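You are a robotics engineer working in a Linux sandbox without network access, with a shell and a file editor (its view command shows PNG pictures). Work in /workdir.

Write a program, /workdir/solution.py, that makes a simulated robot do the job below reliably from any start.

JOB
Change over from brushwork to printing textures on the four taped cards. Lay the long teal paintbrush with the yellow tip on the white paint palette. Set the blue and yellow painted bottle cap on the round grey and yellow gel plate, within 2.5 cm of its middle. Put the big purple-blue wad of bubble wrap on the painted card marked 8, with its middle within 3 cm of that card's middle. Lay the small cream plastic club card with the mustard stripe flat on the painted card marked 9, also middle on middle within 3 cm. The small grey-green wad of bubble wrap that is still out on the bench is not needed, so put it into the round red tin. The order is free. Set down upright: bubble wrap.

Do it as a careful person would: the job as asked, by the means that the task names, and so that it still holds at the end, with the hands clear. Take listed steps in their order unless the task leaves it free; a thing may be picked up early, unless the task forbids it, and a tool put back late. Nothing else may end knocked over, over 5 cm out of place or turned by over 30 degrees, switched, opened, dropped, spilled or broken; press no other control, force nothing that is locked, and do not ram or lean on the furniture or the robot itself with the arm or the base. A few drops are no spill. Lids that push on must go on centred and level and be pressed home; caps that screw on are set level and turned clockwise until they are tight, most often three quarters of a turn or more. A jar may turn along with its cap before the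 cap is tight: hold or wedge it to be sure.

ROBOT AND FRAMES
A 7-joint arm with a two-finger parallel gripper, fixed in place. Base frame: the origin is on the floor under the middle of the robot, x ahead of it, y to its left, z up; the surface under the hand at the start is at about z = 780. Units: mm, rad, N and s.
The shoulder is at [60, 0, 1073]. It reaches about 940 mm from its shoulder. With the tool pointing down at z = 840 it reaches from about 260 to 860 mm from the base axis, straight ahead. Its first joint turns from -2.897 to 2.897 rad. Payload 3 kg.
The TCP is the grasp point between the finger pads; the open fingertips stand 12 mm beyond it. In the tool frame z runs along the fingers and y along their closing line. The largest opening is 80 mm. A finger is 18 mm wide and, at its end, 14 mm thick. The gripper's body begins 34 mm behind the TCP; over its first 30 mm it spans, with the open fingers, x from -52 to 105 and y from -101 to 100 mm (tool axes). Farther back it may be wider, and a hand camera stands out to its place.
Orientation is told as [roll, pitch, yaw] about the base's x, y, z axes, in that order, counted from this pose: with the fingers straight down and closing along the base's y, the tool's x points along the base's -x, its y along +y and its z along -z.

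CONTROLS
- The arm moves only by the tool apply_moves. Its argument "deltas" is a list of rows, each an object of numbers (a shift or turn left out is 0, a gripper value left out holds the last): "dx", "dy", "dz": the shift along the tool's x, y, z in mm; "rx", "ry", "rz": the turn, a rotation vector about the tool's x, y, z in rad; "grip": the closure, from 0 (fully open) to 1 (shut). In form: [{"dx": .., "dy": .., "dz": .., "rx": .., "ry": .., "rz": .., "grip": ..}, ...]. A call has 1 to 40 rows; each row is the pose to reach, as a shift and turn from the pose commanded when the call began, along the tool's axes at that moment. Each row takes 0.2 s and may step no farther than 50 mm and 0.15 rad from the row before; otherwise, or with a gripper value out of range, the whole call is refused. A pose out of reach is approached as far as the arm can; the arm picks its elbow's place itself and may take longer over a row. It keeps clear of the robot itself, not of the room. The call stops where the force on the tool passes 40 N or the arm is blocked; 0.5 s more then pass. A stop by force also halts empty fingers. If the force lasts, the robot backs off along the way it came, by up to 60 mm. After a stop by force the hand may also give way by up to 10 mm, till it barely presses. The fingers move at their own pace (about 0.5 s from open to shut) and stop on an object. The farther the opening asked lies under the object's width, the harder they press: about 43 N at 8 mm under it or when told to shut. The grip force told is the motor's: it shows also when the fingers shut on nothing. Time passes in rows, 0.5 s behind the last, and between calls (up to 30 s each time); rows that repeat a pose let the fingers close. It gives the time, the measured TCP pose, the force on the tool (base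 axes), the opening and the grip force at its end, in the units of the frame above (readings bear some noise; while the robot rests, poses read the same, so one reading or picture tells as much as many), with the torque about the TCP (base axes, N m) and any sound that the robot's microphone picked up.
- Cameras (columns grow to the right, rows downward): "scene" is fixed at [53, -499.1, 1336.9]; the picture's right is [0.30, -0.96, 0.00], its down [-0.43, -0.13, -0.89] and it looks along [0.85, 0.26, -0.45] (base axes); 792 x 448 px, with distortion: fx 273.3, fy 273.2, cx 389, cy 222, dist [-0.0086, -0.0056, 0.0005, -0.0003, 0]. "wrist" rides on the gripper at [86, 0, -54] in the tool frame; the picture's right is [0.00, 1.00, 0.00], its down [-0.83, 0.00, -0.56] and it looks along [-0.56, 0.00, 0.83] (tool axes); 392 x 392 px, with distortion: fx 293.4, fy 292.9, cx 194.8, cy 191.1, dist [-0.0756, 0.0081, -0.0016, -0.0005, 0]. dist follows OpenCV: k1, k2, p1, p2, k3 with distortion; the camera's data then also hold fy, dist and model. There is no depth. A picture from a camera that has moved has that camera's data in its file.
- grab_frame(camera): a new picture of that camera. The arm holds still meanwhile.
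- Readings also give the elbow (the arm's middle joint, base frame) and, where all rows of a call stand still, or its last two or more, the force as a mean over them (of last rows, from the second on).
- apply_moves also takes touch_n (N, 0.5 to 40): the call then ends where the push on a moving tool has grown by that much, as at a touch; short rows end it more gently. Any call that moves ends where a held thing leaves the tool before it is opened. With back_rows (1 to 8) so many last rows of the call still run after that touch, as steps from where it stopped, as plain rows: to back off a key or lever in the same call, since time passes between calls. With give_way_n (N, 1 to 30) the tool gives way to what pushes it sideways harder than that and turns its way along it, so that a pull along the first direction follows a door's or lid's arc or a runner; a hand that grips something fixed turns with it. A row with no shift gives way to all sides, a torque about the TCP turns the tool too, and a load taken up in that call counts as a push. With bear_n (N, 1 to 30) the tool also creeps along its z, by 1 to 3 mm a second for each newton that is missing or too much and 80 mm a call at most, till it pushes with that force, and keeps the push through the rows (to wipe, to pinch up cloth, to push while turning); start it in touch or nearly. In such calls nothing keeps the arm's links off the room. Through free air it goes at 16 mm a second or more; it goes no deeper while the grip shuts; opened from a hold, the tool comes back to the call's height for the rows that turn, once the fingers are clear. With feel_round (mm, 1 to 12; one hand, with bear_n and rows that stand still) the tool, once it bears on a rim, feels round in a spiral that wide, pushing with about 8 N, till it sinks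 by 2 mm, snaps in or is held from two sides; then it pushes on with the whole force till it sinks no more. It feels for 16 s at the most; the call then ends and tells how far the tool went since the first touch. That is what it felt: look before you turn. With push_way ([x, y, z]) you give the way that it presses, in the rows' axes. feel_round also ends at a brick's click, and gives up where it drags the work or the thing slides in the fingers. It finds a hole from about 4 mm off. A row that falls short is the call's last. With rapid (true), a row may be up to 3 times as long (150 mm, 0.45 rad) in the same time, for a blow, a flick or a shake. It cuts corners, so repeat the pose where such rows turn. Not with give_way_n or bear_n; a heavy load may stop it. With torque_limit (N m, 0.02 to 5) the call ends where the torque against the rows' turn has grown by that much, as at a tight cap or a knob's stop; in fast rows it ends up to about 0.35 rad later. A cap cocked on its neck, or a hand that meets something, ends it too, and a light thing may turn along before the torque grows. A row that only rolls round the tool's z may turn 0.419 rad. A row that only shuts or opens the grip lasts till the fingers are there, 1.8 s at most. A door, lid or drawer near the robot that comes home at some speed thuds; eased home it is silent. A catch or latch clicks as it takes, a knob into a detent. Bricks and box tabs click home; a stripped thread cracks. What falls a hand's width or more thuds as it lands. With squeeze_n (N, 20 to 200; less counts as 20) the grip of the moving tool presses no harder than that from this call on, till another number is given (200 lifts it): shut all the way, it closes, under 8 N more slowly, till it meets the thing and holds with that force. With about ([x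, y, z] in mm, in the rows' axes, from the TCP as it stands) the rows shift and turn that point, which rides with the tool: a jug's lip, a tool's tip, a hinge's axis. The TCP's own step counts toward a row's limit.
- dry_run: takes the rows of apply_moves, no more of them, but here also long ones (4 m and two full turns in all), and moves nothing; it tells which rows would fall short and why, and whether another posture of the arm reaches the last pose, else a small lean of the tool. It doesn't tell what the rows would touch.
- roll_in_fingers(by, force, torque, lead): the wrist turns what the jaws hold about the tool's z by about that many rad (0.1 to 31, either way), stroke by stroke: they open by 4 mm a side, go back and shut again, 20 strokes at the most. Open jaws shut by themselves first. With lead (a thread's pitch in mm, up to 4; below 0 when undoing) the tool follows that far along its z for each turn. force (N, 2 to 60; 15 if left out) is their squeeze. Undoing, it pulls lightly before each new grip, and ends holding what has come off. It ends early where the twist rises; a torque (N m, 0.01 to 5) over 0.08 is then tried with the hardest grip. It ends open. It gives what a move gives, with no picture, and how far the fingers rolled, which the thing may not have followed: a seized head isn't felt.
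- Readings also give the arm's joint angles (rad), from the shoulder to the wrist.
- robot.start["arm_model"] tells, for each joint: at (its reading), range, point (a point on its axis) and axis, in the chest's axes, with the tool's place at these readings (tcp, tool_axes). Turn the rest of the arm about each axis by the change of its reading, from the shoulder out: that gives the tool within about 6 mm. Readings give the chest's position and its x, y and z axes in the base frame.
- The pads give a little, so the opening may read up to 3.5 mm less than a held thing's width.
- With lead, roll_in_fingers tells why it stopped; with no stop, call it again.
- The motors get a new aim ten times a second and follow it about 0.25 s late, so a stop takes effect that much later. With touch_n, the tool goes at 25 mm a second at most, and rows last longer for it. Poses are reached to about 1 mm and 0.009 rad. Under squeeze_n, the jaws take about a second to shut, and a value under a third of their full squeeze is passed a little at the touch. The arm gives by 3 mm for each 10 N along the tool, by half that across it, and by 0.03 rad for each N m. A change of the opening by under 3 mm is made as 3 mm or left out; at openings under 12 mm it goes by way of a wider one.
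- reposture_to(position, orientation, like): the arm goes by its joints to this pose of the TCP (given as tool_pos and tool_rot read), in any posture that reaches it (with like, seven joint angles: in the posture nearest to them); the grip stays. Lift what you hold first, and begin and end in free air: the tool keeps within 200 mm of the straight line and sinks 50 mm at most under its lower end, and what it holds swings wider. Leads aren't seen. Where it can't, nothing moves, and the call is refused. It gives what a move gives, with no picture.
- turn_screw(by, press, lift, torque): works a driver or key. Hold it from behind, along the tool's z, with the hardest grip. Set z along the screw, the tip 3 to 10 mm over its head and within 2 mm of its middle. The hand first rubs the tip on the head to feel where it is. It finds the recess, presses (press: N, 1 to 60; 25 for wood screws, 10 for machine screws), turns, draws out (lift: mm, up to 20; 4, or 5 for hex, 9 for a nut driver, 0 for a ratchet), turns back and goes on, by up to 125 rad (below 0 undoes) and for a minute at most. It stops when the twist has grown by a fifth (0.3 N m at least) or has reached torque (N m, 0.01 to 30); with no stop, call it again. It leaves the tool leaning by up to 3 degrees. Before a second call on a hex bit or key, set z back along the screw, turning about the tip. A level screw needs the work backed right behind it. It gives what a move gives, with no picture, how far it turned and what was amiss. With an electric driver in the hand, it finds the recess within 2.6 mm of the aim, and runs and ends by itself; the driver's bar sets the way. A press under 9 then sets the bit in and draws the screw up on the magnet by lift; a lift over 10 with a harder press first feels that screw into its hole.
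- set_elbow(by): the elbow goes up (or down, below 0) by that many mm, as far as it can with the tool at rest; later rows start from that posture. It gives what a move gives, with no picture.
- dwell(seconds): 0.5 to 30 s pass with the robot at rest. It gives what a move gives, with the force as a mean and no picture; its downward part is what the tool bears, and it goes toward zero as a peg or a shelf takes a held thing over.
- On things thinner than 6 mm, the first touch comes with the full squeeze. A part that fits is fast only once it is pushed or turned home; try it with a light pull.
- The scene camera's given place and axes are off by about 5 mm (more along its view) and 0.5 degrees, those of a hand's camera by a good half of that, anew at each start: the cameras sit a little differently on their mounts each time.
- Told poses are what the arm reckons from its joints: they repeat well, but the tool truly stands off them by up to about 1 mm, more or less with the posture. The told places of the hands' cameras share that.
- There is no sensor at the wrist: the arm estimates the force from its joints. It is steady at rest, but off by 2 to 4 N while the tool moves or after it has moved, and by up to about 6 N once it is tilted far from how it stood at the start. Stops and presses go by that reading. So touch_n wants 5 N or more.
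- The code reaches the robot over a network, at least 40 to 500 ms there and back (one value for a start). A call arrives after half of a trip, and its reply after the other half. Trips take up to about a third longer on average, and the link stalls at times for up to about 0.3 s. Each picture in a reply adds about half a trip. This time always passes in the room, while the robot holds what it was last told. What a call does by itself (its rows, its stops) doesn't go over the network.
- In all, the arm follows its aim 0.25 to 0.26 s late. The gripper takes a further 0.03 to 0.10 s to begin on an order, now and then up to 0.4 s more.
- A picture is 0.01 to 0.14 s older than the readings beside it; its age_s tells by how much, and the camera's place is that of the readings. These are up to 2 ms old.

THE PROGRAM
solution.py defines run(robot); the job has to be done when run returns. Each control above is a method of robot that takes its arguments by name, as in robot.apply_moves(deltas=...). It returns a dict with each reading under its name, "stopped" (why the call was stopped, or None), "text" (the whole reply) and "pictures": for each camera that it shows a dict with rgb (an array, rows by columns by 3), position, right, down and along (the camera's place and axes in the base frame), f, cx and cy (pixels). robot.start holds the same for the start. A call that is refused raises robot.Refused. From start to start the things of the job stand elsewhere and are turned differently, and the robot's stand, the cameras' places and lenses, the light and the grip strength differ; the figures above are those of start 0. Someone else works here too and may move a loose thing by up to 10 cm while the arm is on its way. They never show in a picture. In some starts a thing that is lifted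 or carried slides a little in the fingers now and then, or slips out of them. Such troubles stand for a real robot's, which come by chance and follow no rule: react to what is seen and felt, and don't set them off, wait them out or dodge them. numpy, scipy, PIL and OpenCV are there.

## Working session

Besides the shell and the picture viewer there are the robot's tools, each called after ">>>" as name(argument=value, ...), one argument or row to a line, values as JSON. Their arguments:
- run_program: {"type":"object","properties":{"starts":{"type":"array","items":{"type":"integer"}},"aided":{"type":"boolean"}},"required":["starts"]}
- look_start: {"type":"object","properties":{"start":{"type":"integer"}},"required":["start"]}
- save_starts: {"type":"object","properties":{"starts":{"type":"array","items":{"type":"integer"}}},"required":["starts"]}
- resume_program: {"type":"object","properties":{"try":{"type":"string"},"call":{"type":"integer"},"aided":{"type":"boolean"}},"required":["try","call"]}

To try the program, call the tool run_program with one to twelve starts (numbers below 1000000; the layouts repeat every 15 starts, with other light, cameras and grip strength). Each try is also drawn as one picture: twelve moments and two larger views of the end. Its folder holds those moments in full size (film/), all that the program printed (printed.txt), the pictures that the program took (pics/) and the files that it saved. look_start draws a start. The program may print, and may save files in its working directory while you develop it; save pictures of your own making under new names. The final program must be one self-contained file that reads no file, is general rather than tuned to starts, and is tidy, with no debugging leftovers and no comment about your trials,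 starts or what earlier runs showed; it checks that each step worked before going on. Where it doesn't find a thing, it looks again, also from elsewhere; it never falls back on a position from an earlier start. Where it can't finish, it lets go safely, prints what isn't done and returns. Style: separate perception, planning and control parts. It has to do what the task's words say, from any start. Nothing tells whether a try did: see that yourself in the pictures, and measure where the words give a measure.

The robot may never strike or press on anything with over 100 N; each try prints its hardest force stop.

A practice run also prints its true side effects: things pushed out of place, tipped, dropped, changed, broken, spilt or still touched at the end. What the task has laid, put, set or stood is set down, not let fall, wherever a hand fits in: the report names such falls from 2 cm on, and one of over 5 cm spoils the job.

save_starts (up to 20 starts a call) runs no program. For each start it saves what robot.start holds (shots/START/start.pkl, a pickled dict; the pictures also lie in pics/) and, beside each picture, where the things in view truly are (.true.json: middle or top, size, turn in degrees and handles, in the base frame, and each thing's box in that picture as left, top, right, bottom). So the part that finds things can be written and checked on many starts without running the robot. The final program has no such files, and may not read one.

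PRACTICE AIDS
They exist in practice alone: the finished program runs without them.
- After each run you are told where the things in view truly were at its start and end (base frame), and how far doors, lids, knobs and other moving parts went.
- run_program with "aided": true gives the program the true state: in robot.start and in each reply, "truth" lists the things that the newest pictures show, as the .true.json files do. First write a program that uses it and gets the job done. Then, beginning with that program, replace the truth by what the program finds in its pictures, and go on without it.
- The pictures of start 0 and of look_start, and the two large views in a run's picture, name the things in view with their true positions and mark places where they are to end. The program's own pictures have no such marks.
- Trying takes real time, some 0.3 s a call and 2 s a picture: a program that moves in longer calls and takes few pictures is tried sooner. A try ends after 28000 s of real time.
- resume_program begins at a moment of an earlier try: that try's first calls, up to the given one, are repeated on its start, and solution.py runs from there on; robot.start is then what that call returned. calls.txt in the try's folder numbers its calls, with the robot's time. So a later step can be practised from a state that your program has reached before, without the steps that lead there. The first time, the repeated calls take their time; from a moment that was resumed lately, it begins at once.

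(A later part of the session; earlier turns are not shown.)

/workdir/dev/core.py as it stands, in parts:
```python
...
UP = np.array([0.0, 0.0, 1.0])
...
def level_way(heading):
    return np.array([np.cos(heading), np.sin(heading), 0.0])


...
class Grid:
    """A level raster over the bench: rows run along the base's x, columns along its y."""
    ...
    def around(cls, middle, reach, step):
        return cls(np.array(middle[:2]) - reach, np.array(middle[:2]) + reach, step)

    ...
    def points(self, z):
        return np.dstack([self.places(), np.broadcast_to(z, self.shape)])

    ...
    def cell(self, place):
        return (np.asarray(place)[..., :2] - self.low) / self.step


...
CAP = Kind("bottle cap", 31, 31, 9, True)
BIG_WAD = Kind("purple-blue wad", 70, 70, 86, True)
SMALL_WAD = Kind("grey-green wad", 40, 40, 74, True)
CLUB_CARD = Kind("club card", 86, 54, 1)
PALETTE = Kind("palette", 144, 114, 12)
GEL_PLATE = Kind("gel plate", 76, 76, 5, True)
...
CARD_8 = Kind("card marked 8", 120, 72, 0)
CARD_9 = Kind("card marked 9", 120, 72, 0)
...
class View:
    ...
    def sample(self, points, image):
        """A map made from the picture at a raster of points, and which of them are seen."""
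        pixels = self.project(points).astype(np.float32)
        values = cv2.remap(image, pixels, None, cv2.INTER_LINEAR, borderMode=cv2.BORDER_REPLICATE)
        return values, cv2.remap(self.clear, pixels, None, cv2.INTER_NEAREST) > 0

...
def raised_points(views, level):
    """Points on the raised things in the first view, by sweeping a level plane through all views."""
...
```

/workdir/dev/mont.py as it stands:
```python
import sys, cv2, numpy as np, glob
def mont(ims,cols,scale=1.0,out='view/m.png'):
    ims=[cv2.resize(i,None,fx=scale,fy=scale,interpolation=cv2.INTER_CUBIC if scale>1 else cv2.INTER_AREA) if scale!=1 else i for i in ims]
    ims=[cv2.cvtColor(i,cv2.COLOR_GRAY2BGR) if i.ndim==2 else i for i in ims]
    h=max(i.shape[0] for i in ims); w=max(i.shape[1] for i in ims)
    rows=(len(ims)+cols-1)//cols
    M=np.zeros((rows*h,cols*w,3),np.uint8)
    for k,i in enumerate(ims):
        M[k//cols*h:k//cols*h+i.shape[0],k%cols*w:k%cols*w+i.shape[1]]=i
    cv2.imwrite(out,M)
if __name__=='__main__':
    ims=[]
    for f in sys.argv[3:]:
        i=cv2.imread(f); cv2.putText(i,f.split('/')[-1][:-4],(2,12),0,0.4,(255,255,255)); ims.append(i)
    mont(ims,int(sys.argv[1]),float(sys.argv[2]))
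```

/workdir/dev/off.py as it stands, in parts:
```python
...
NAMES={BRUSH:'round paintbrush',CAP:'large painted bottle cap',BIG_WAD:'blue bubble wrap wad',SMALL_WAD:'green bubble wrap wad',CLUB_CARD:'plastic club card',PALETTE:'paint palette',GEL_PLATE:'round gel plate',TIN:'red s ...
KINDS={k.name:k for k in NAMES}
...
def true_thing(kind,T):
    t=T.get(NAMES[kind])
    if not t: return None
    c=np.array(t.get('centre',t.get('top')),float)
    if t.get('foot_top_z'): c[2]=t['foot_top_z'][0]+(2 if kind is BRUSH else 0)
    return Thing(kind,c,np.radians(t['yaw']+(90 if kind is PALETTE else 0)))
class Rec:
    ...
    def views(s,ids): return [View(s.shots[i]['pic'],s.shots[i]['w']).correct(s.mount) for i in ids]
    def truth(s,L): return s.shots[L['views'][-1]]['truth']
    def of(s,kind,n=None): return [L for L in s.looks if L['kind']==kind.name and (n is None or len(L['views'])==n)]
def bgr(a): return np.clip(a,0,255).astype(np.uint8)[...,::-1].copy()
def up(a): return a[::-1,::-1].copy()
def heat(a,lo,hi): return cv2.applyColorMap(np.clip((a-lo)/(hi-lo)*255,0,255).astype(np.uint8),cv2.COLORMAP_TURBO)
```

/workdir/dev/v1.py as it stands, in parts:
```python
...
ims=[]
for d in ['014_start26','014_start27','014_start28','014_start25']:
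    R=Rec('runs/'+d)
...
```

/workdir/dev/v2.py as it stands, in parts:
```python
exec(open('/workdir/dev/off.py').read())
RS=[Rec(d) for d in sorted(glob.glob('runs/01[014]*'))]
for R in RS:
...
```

```bash
cd /workdir; cat > dev/v3.py <<'E'
exec(open('/workdir/dev/off.py').read())
RS=[Rec(d) for d in sorted(glob.glob('runs/01[014]*'))]
def ortho(views,pts):
    S=0;W=1e-6
    for v in views:
        val,seen=v.sample(pts,v.rgb); w=seen*1.0
        S=S+val*w[...,None]*(128/np.median(v.rgb[...,1])); W=W+w
    return S/W[...,None]
def frame(th,z,ru,rv,step,heading=None):
    h=th.heading if heading is None else heading
    u,v=np.meshgrid(np.arange(-ru,ru+.1,step),np.arange(-rv,rv+.1,step))
    return th.foot*[1,1,0]+z*UP+u[...,None]*level_way(h)-v[...,None]*level_way(h+np.pi/2)
kind=KINDS[sys.argv[1]]; z,ru,rv,step=map(float,sys.argv[2:6]); n=int(sys.argv[6]); cols=int(sys.argv[7]); which=int(sys.argv[8]) if len(sys.argv)>8 else 0
ims=[]
for R in RS:
    Ls=R.of(kind,n)
    if not Ls: continue
    L=Ls[which]; th=true_thing(kind,R.truth(L))
    im=bgr(ortho(R.views(L['views']),frame(th,z,ru,rv,step))); cv2.putText(im,str(R.start),(2,12),0,0.45,(255,255,255)); ims.append(im)
ims.append(np.mean(ims,0).astype(np.uint8))
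mont(ims,cols)
E
python3 dev/v3.py "bottle cap" 789 45 45 0.45 5 6
```

```text
(no output)
```

View /workdir/view/m.png

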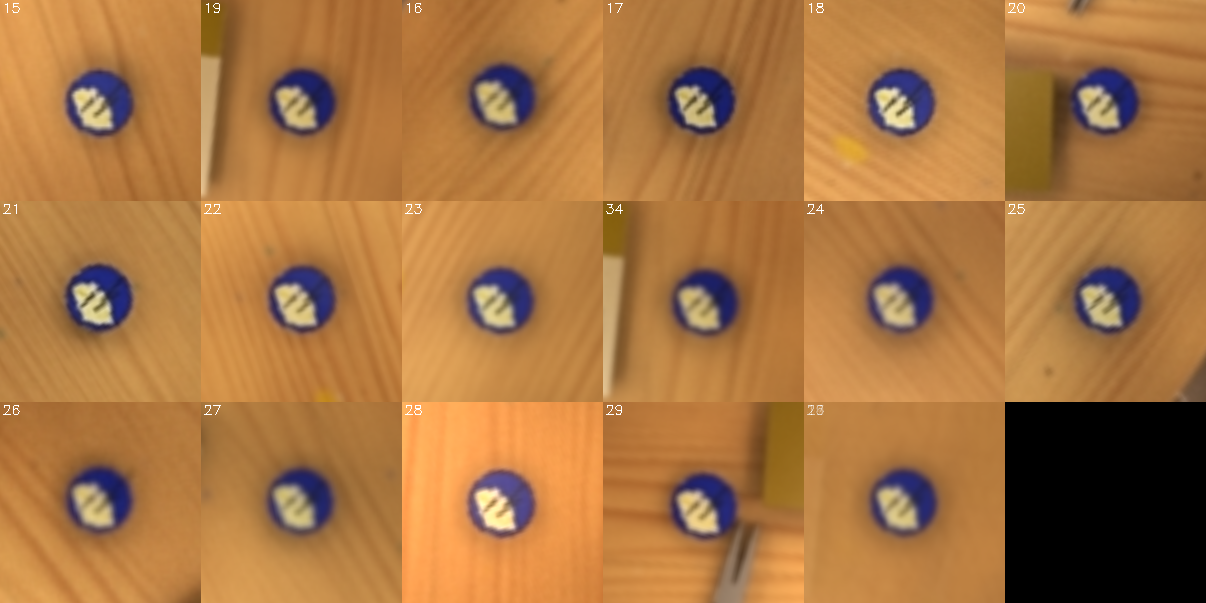

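```bash
cd /workdir; cat > dev/v4.py <<'E'
exec(open('/workdir/dev/off.py').read())
R=Rec(glob.glob('runs/01[014]*_start'+sys.argv[1])[0])
g=Grid((130,-420),(1020,760),0.95); pts=g.points(784.)
S=0;W=1e-9
for v in R.views(R.looks[0]['views']):
    val,seen=v.sample(pts,v.rgb); ray=pts-v.place; d=np.linalg.norm(ray,axis=-1)
    w=seen*(-ray[...,2]/d*400/d)**12
    S=S+val*w[...,None]*(128/np.median(v.rgb[...,1])); W=W+w
cv2.imwrite('view/m.png',bgr(up(S/W[...,None])))
E
python3 dev/v4.py 20
```

```text
(no output)
```

View /workdir/view/m.png

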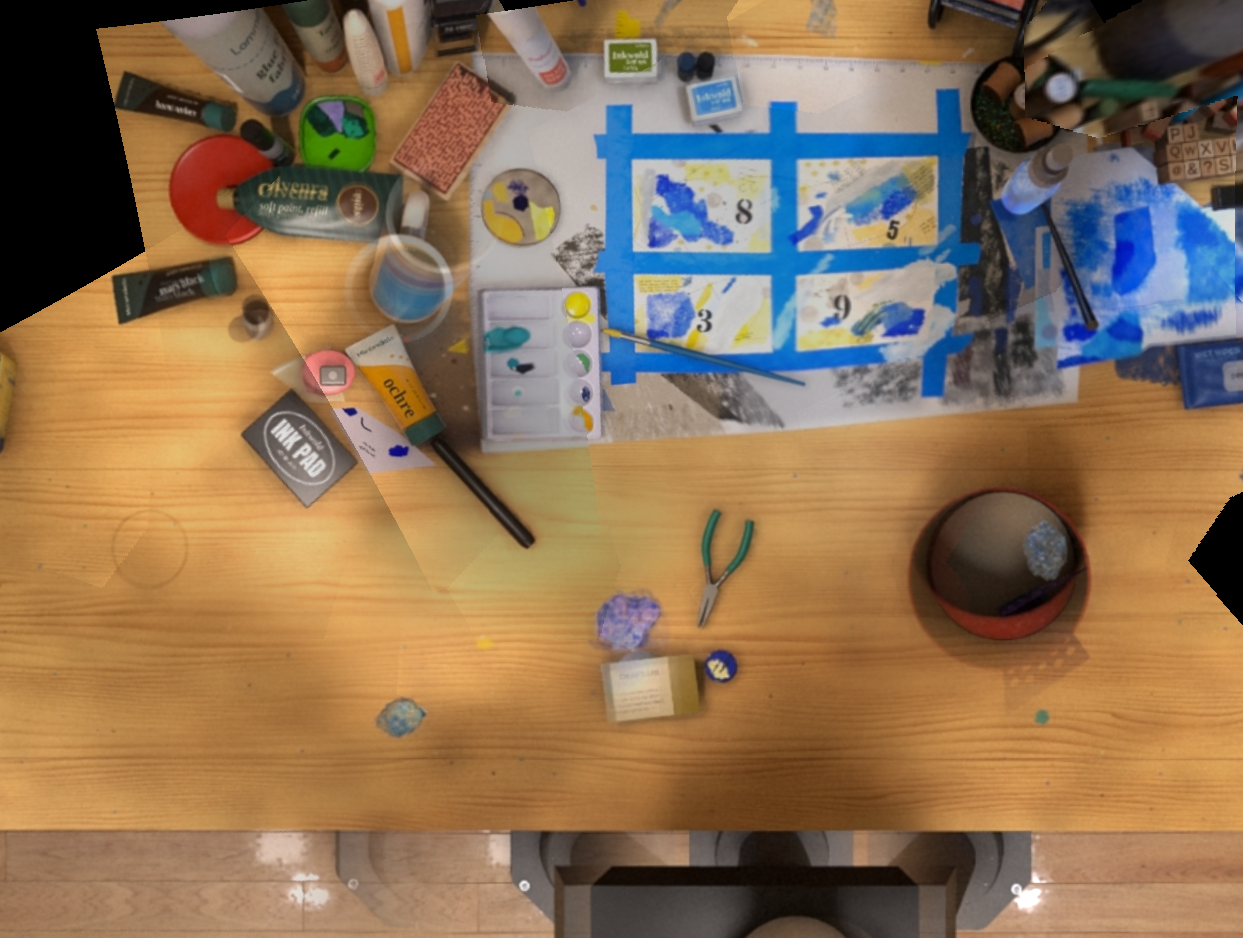

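```bash
cd /workdir; python3 dev/v3.py "club card" 797 60 42 0.45 5 5; cp view/m.png view/a.png; python3 dev/v3.py "palette" 793 88 72 0.7 5 5; cp view/m.png view/b.png; python3 dev/v3.py "gel plate" 787 55 55 0.55 5 6; cp view/m.png view/c.png
```

```text
(no output)
```

View /workdir/view/a.png

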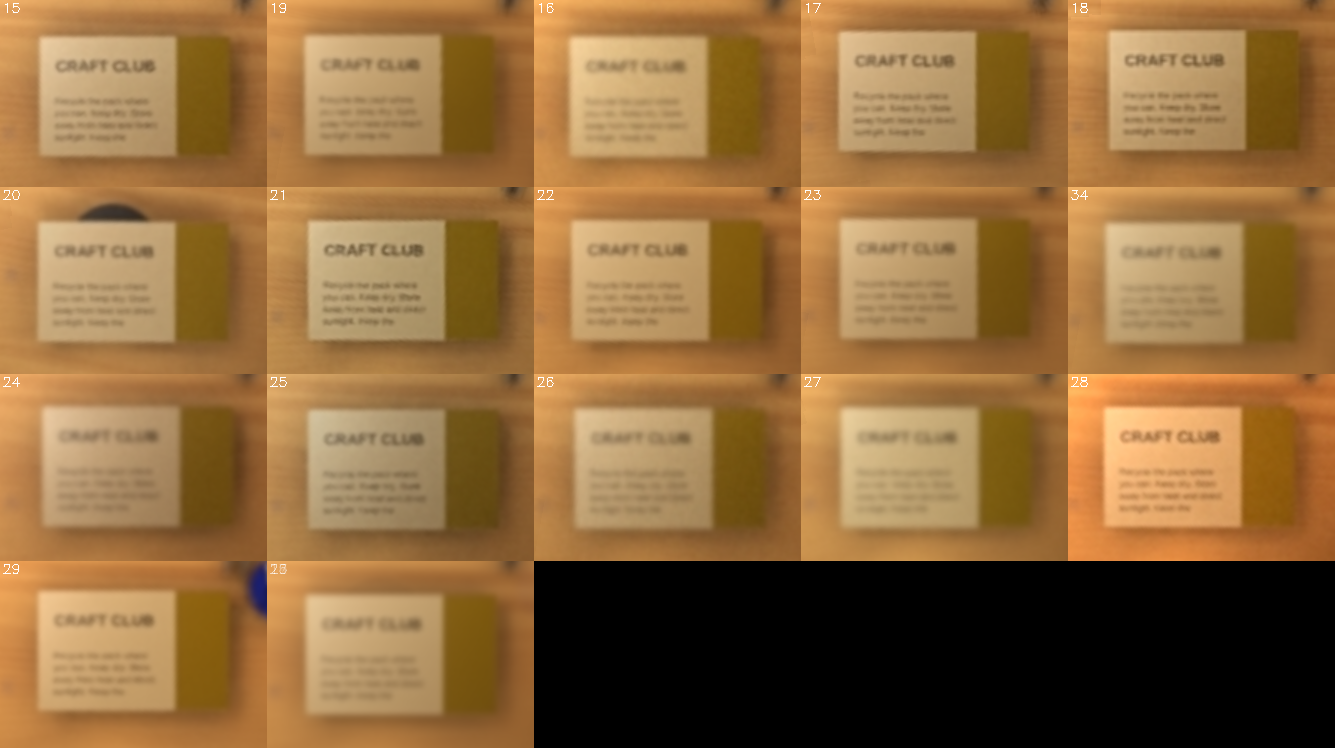

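View /workdir/view/b.png

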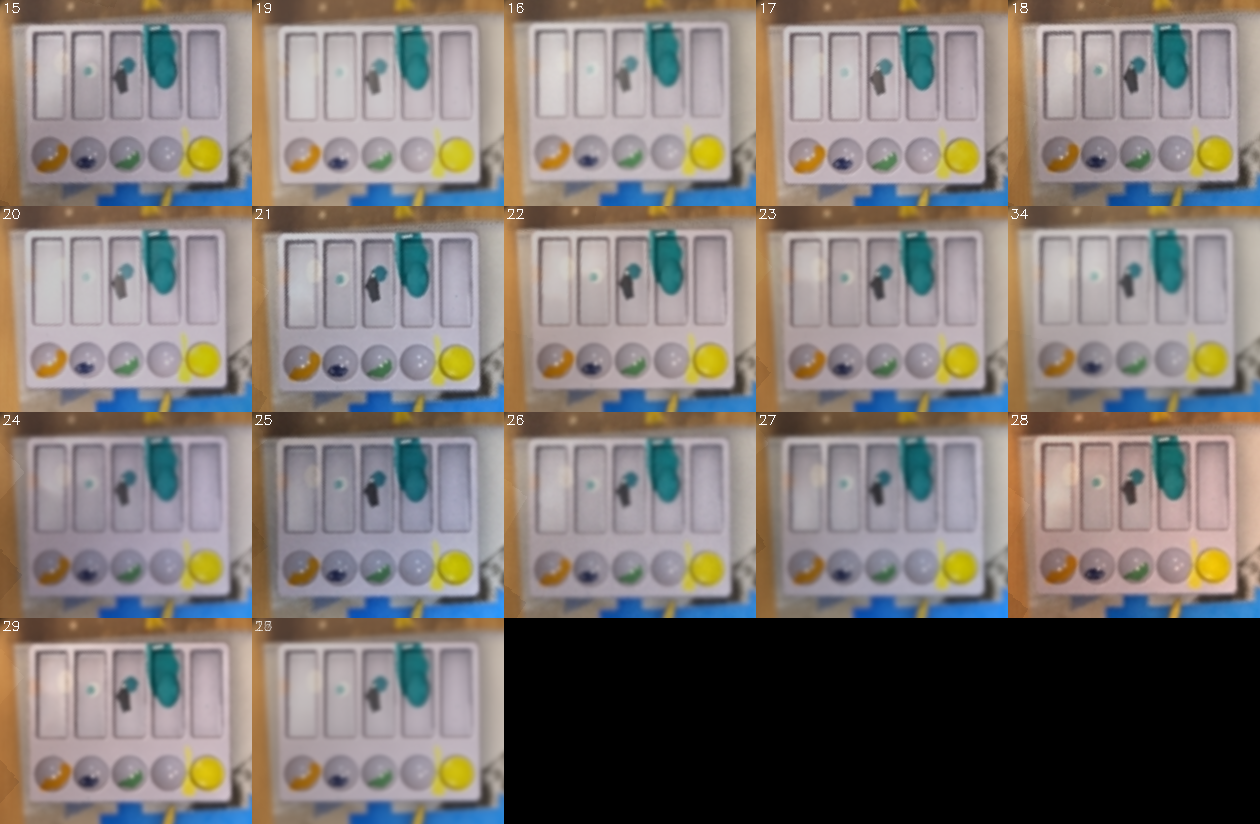

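View /workdir/view/c.png

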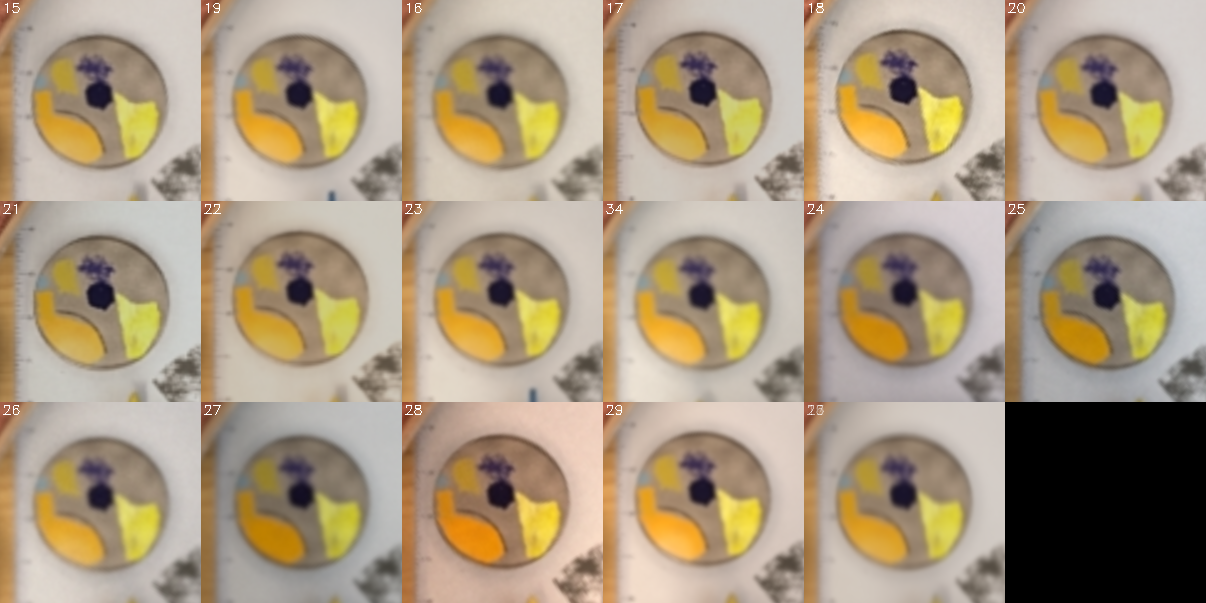

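```bash
cd /workdir; python3 dev/v3.py "paintbrush" 787 112 18 0.5 5 3; cp view/m.png view/a1.png;  python3 dev/v3.py "paintbrush" 798 112 18 0.5 5 3 -1; python3 -c "
import cv2,numpy as np
cv2.imwrite('view/a.png',np.vstack([cv2.imread('view/a1.png'),cv2.imread('view/m.png')]))"; python3 dev/v3.py "red tin" 858 105 105 1 5 6; cp view/m.png view/c.png
```

```text
(no output)
```

View /workdir/view/a.png

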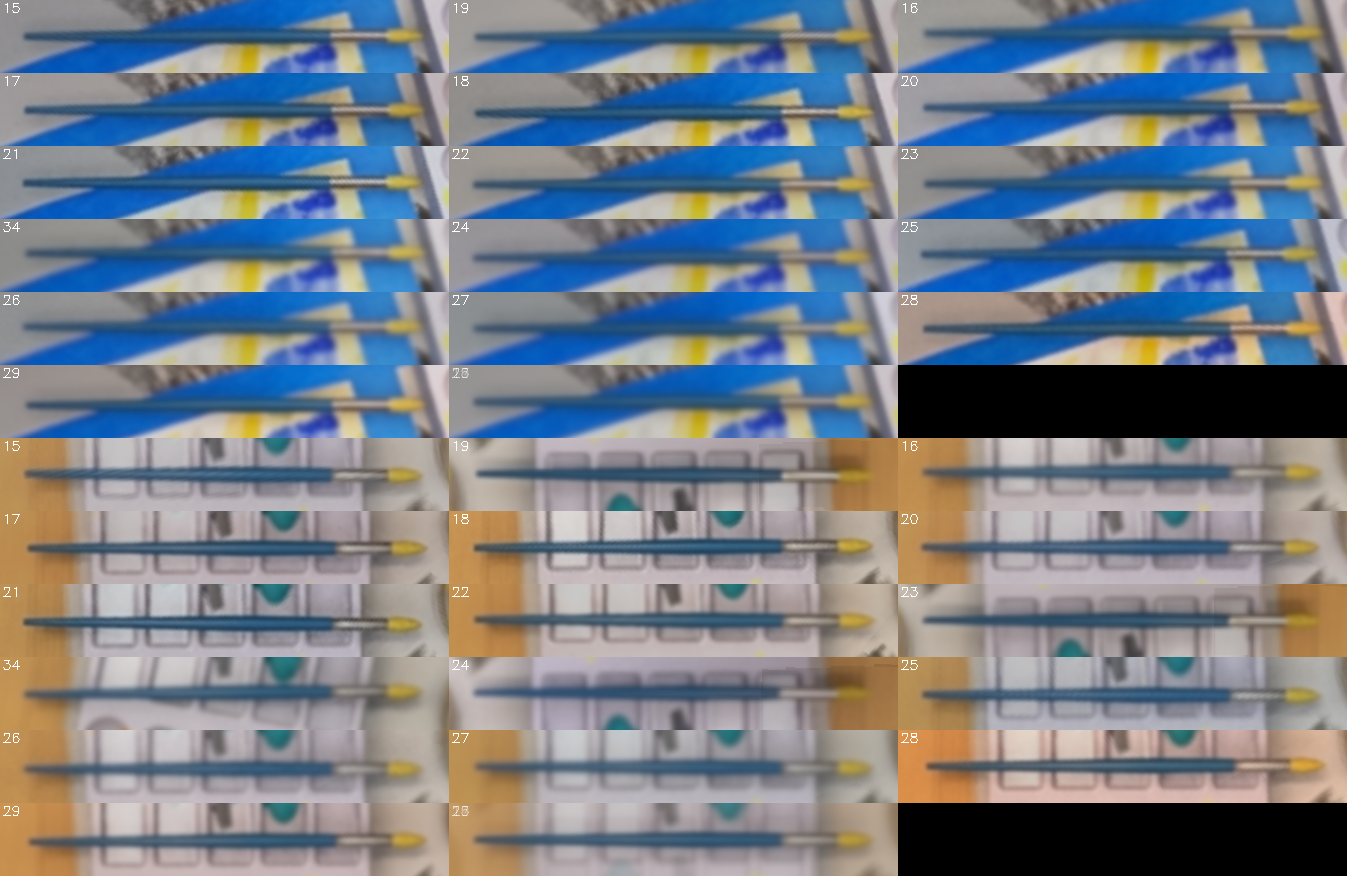

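View /workdir/view/c.png

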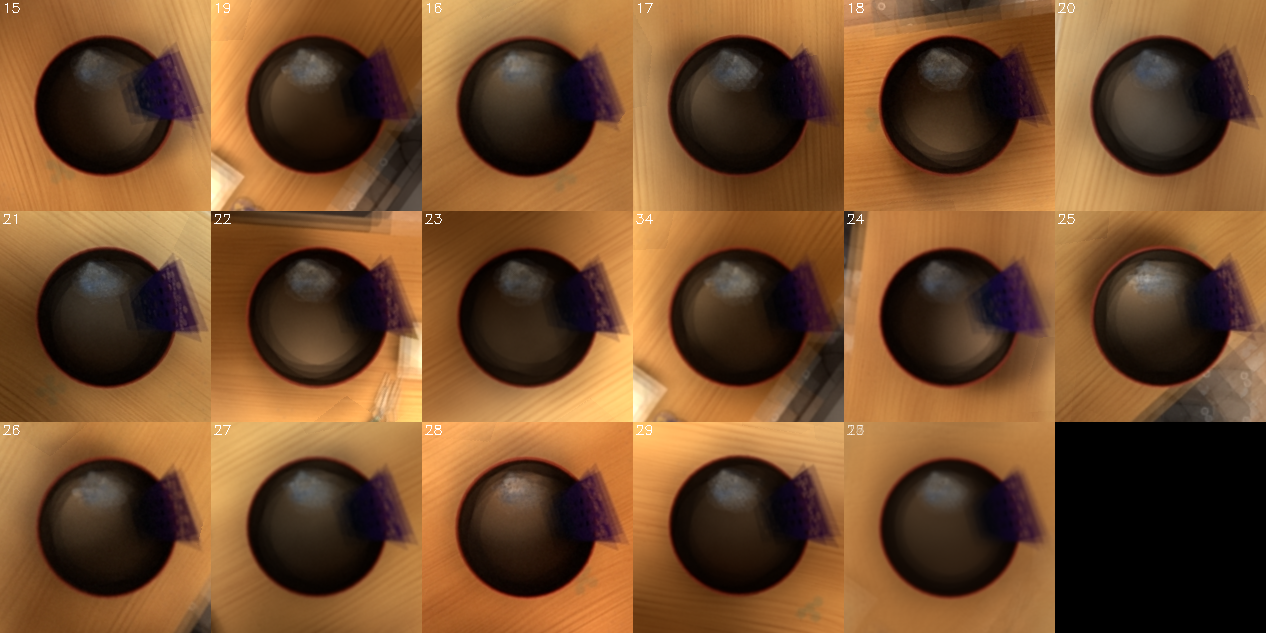

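```bash
cd /workdir; cat > dev/v5.py <<'E'
exec(open('/workdir/dev/off.py').read())
ims=[]
def show(R,kind,L):
    vs=R.views(L['views']); t=R.truth(L)[NAMES[kind]]; c=np.array(t['centre'],float)
    P=raised_points(vs,R.level); g=Grid.around(c,60,0.75)
    im=bgr(up(vs[0].sample(g.points(c[2]+10),vs[0].rgb)[0]))
    g2=Grid.around(c,60,1.5); H=np.zeros(g2.shape); ce=np.round(g2.cell(P)).astype(int); ok=((ce>=0)&(ce<g2.shape)).all(1); np.maximum.at(H,tuple(ce[ok].T),P[ok,2]-R.level)
    h=cv2.resize(up(heat(H,0,100)),im.shape[:2],interpolation=0)
    cv2.putText(im,f"{R.start} t{t['tilt']}",(2,12),0,0.45,(255,255,255)); ims.append(np.hstack([im,h]))
for d in ['014_start24','014_start25','014_start27','011_start21']:
    R=Rec('runs/'+d)
    Ls=R.of(BIG_WAD,5); 
    for L in (Ls[0],Ls[-2],Ls[-1]) if R.start<26 and R.start>23 else (Ls[0],Ls[-1]): show(R,BIG_WAD,L)
    Ls=R.of(SMALL_WAD,5)
    for L in (Ls[0],Ls[-1]): show(R,SMALL_WAD,L)
mont(ims,4)
E
python3 dev/v5.py
```

```text
(no output)
```

View /workdir/view/m.png

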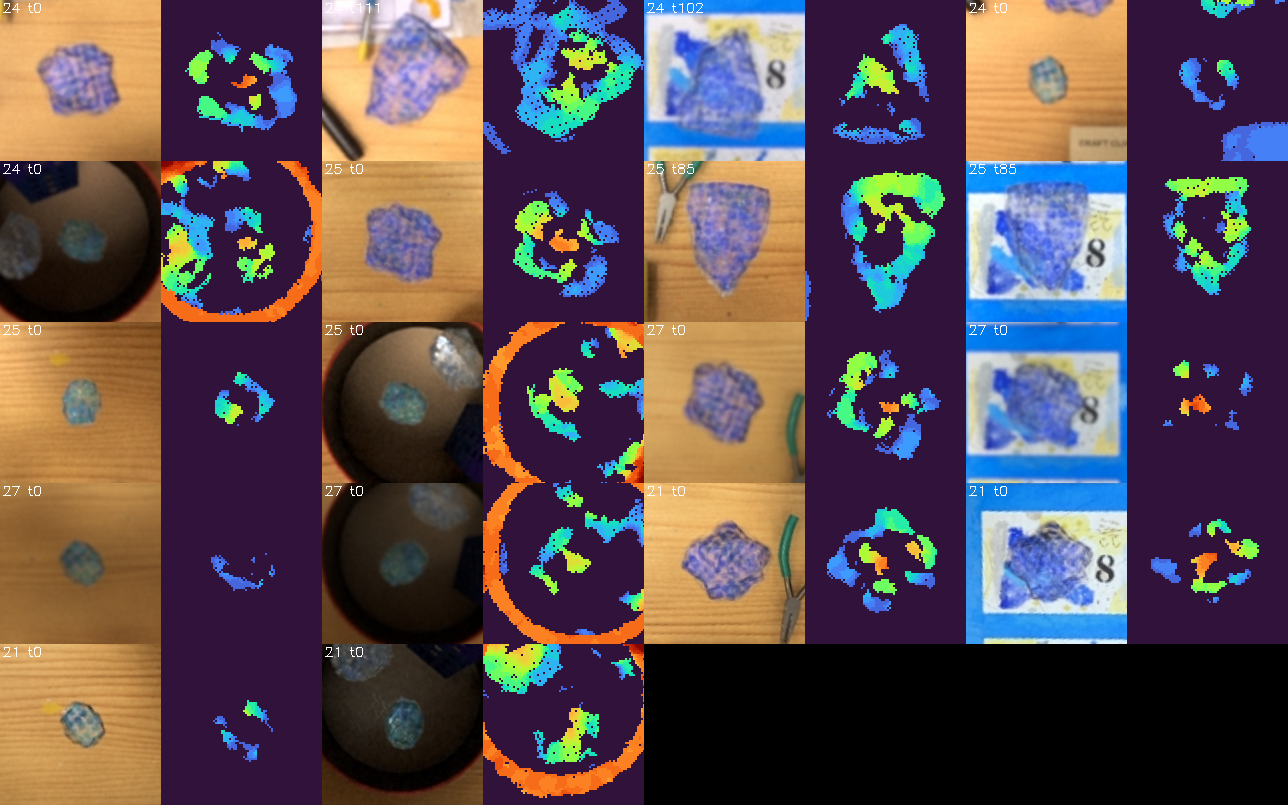

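```bash
cd /workdir; cat > dev/v6.py <<'E'
exec(open('/workdir/dev/off.py').read())
RS=[Rec(d) for d in sorted(glob.glob('runs/01[014]*'))]
def ortho(views,pts):
    S=0;W=1e-6
    for v in views:
        val,seen=v.sample(pts,v.rgb); w=seen*1.0
        S=S+val*w[...,None]; W=W+w
    return S/W[...,None]
def frame(th,z,ru,rv,step,dh=0):
    h=th.heading+dh
    u,v=np.meshgrid(np.arange(-ru,ru+.01,step),np.arange(-rv,rv+.01,step))
    return th.foot*[1,1,0]+z*UP+u[...,None]*level_way(h)-v[...,None]*level_way(h+np.pi/2)
def mean(kind,z,ru,rv,step,dh=0,starts=None):
    ims=[]
    for R in RS:
        if starts and R.start not in starts: continue
        L=R.of(kind,5)[0]; th=true_thing(kind,R.truth(L)); ims.append(ortho(R.views(L['views']),frame(th,z,ru,rv,step,dh)))
    im=bgr(np.mean(ims,0))
    for u in range(-(ru//10)*10,ru+1,10):
        for v in range(-(rv//10)*10,rv+1,10):
            cv2.circle(im,(int((u+ru)/step),int((rv-v)/step)),2 if u%50==0 and v%50==0 else 1,(0,0,255),-1)
    return im
a=np.hstack([mean(PALETTE,793,80,60,0.25),mean(GEL_PLATE,787,45,60,0.25),mean(CAP,789,20,30,0.125)])
b=np.hstack([mean(CARD_8,782,75,50,0.25),mean(CARD_9,782,75,50,0.25)])
c=np.hstack([mean(CLUB_CARD,797,50,30,0.25)])
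mont([a,b,c],1); im=cv2.imread('view/m.png'); cv2.imwrite('view/m.png',np.vstack([im[:481],im[481:882],im[962:1203]]))
E
python3 dev/v6.py
```

```text
(no output)
```

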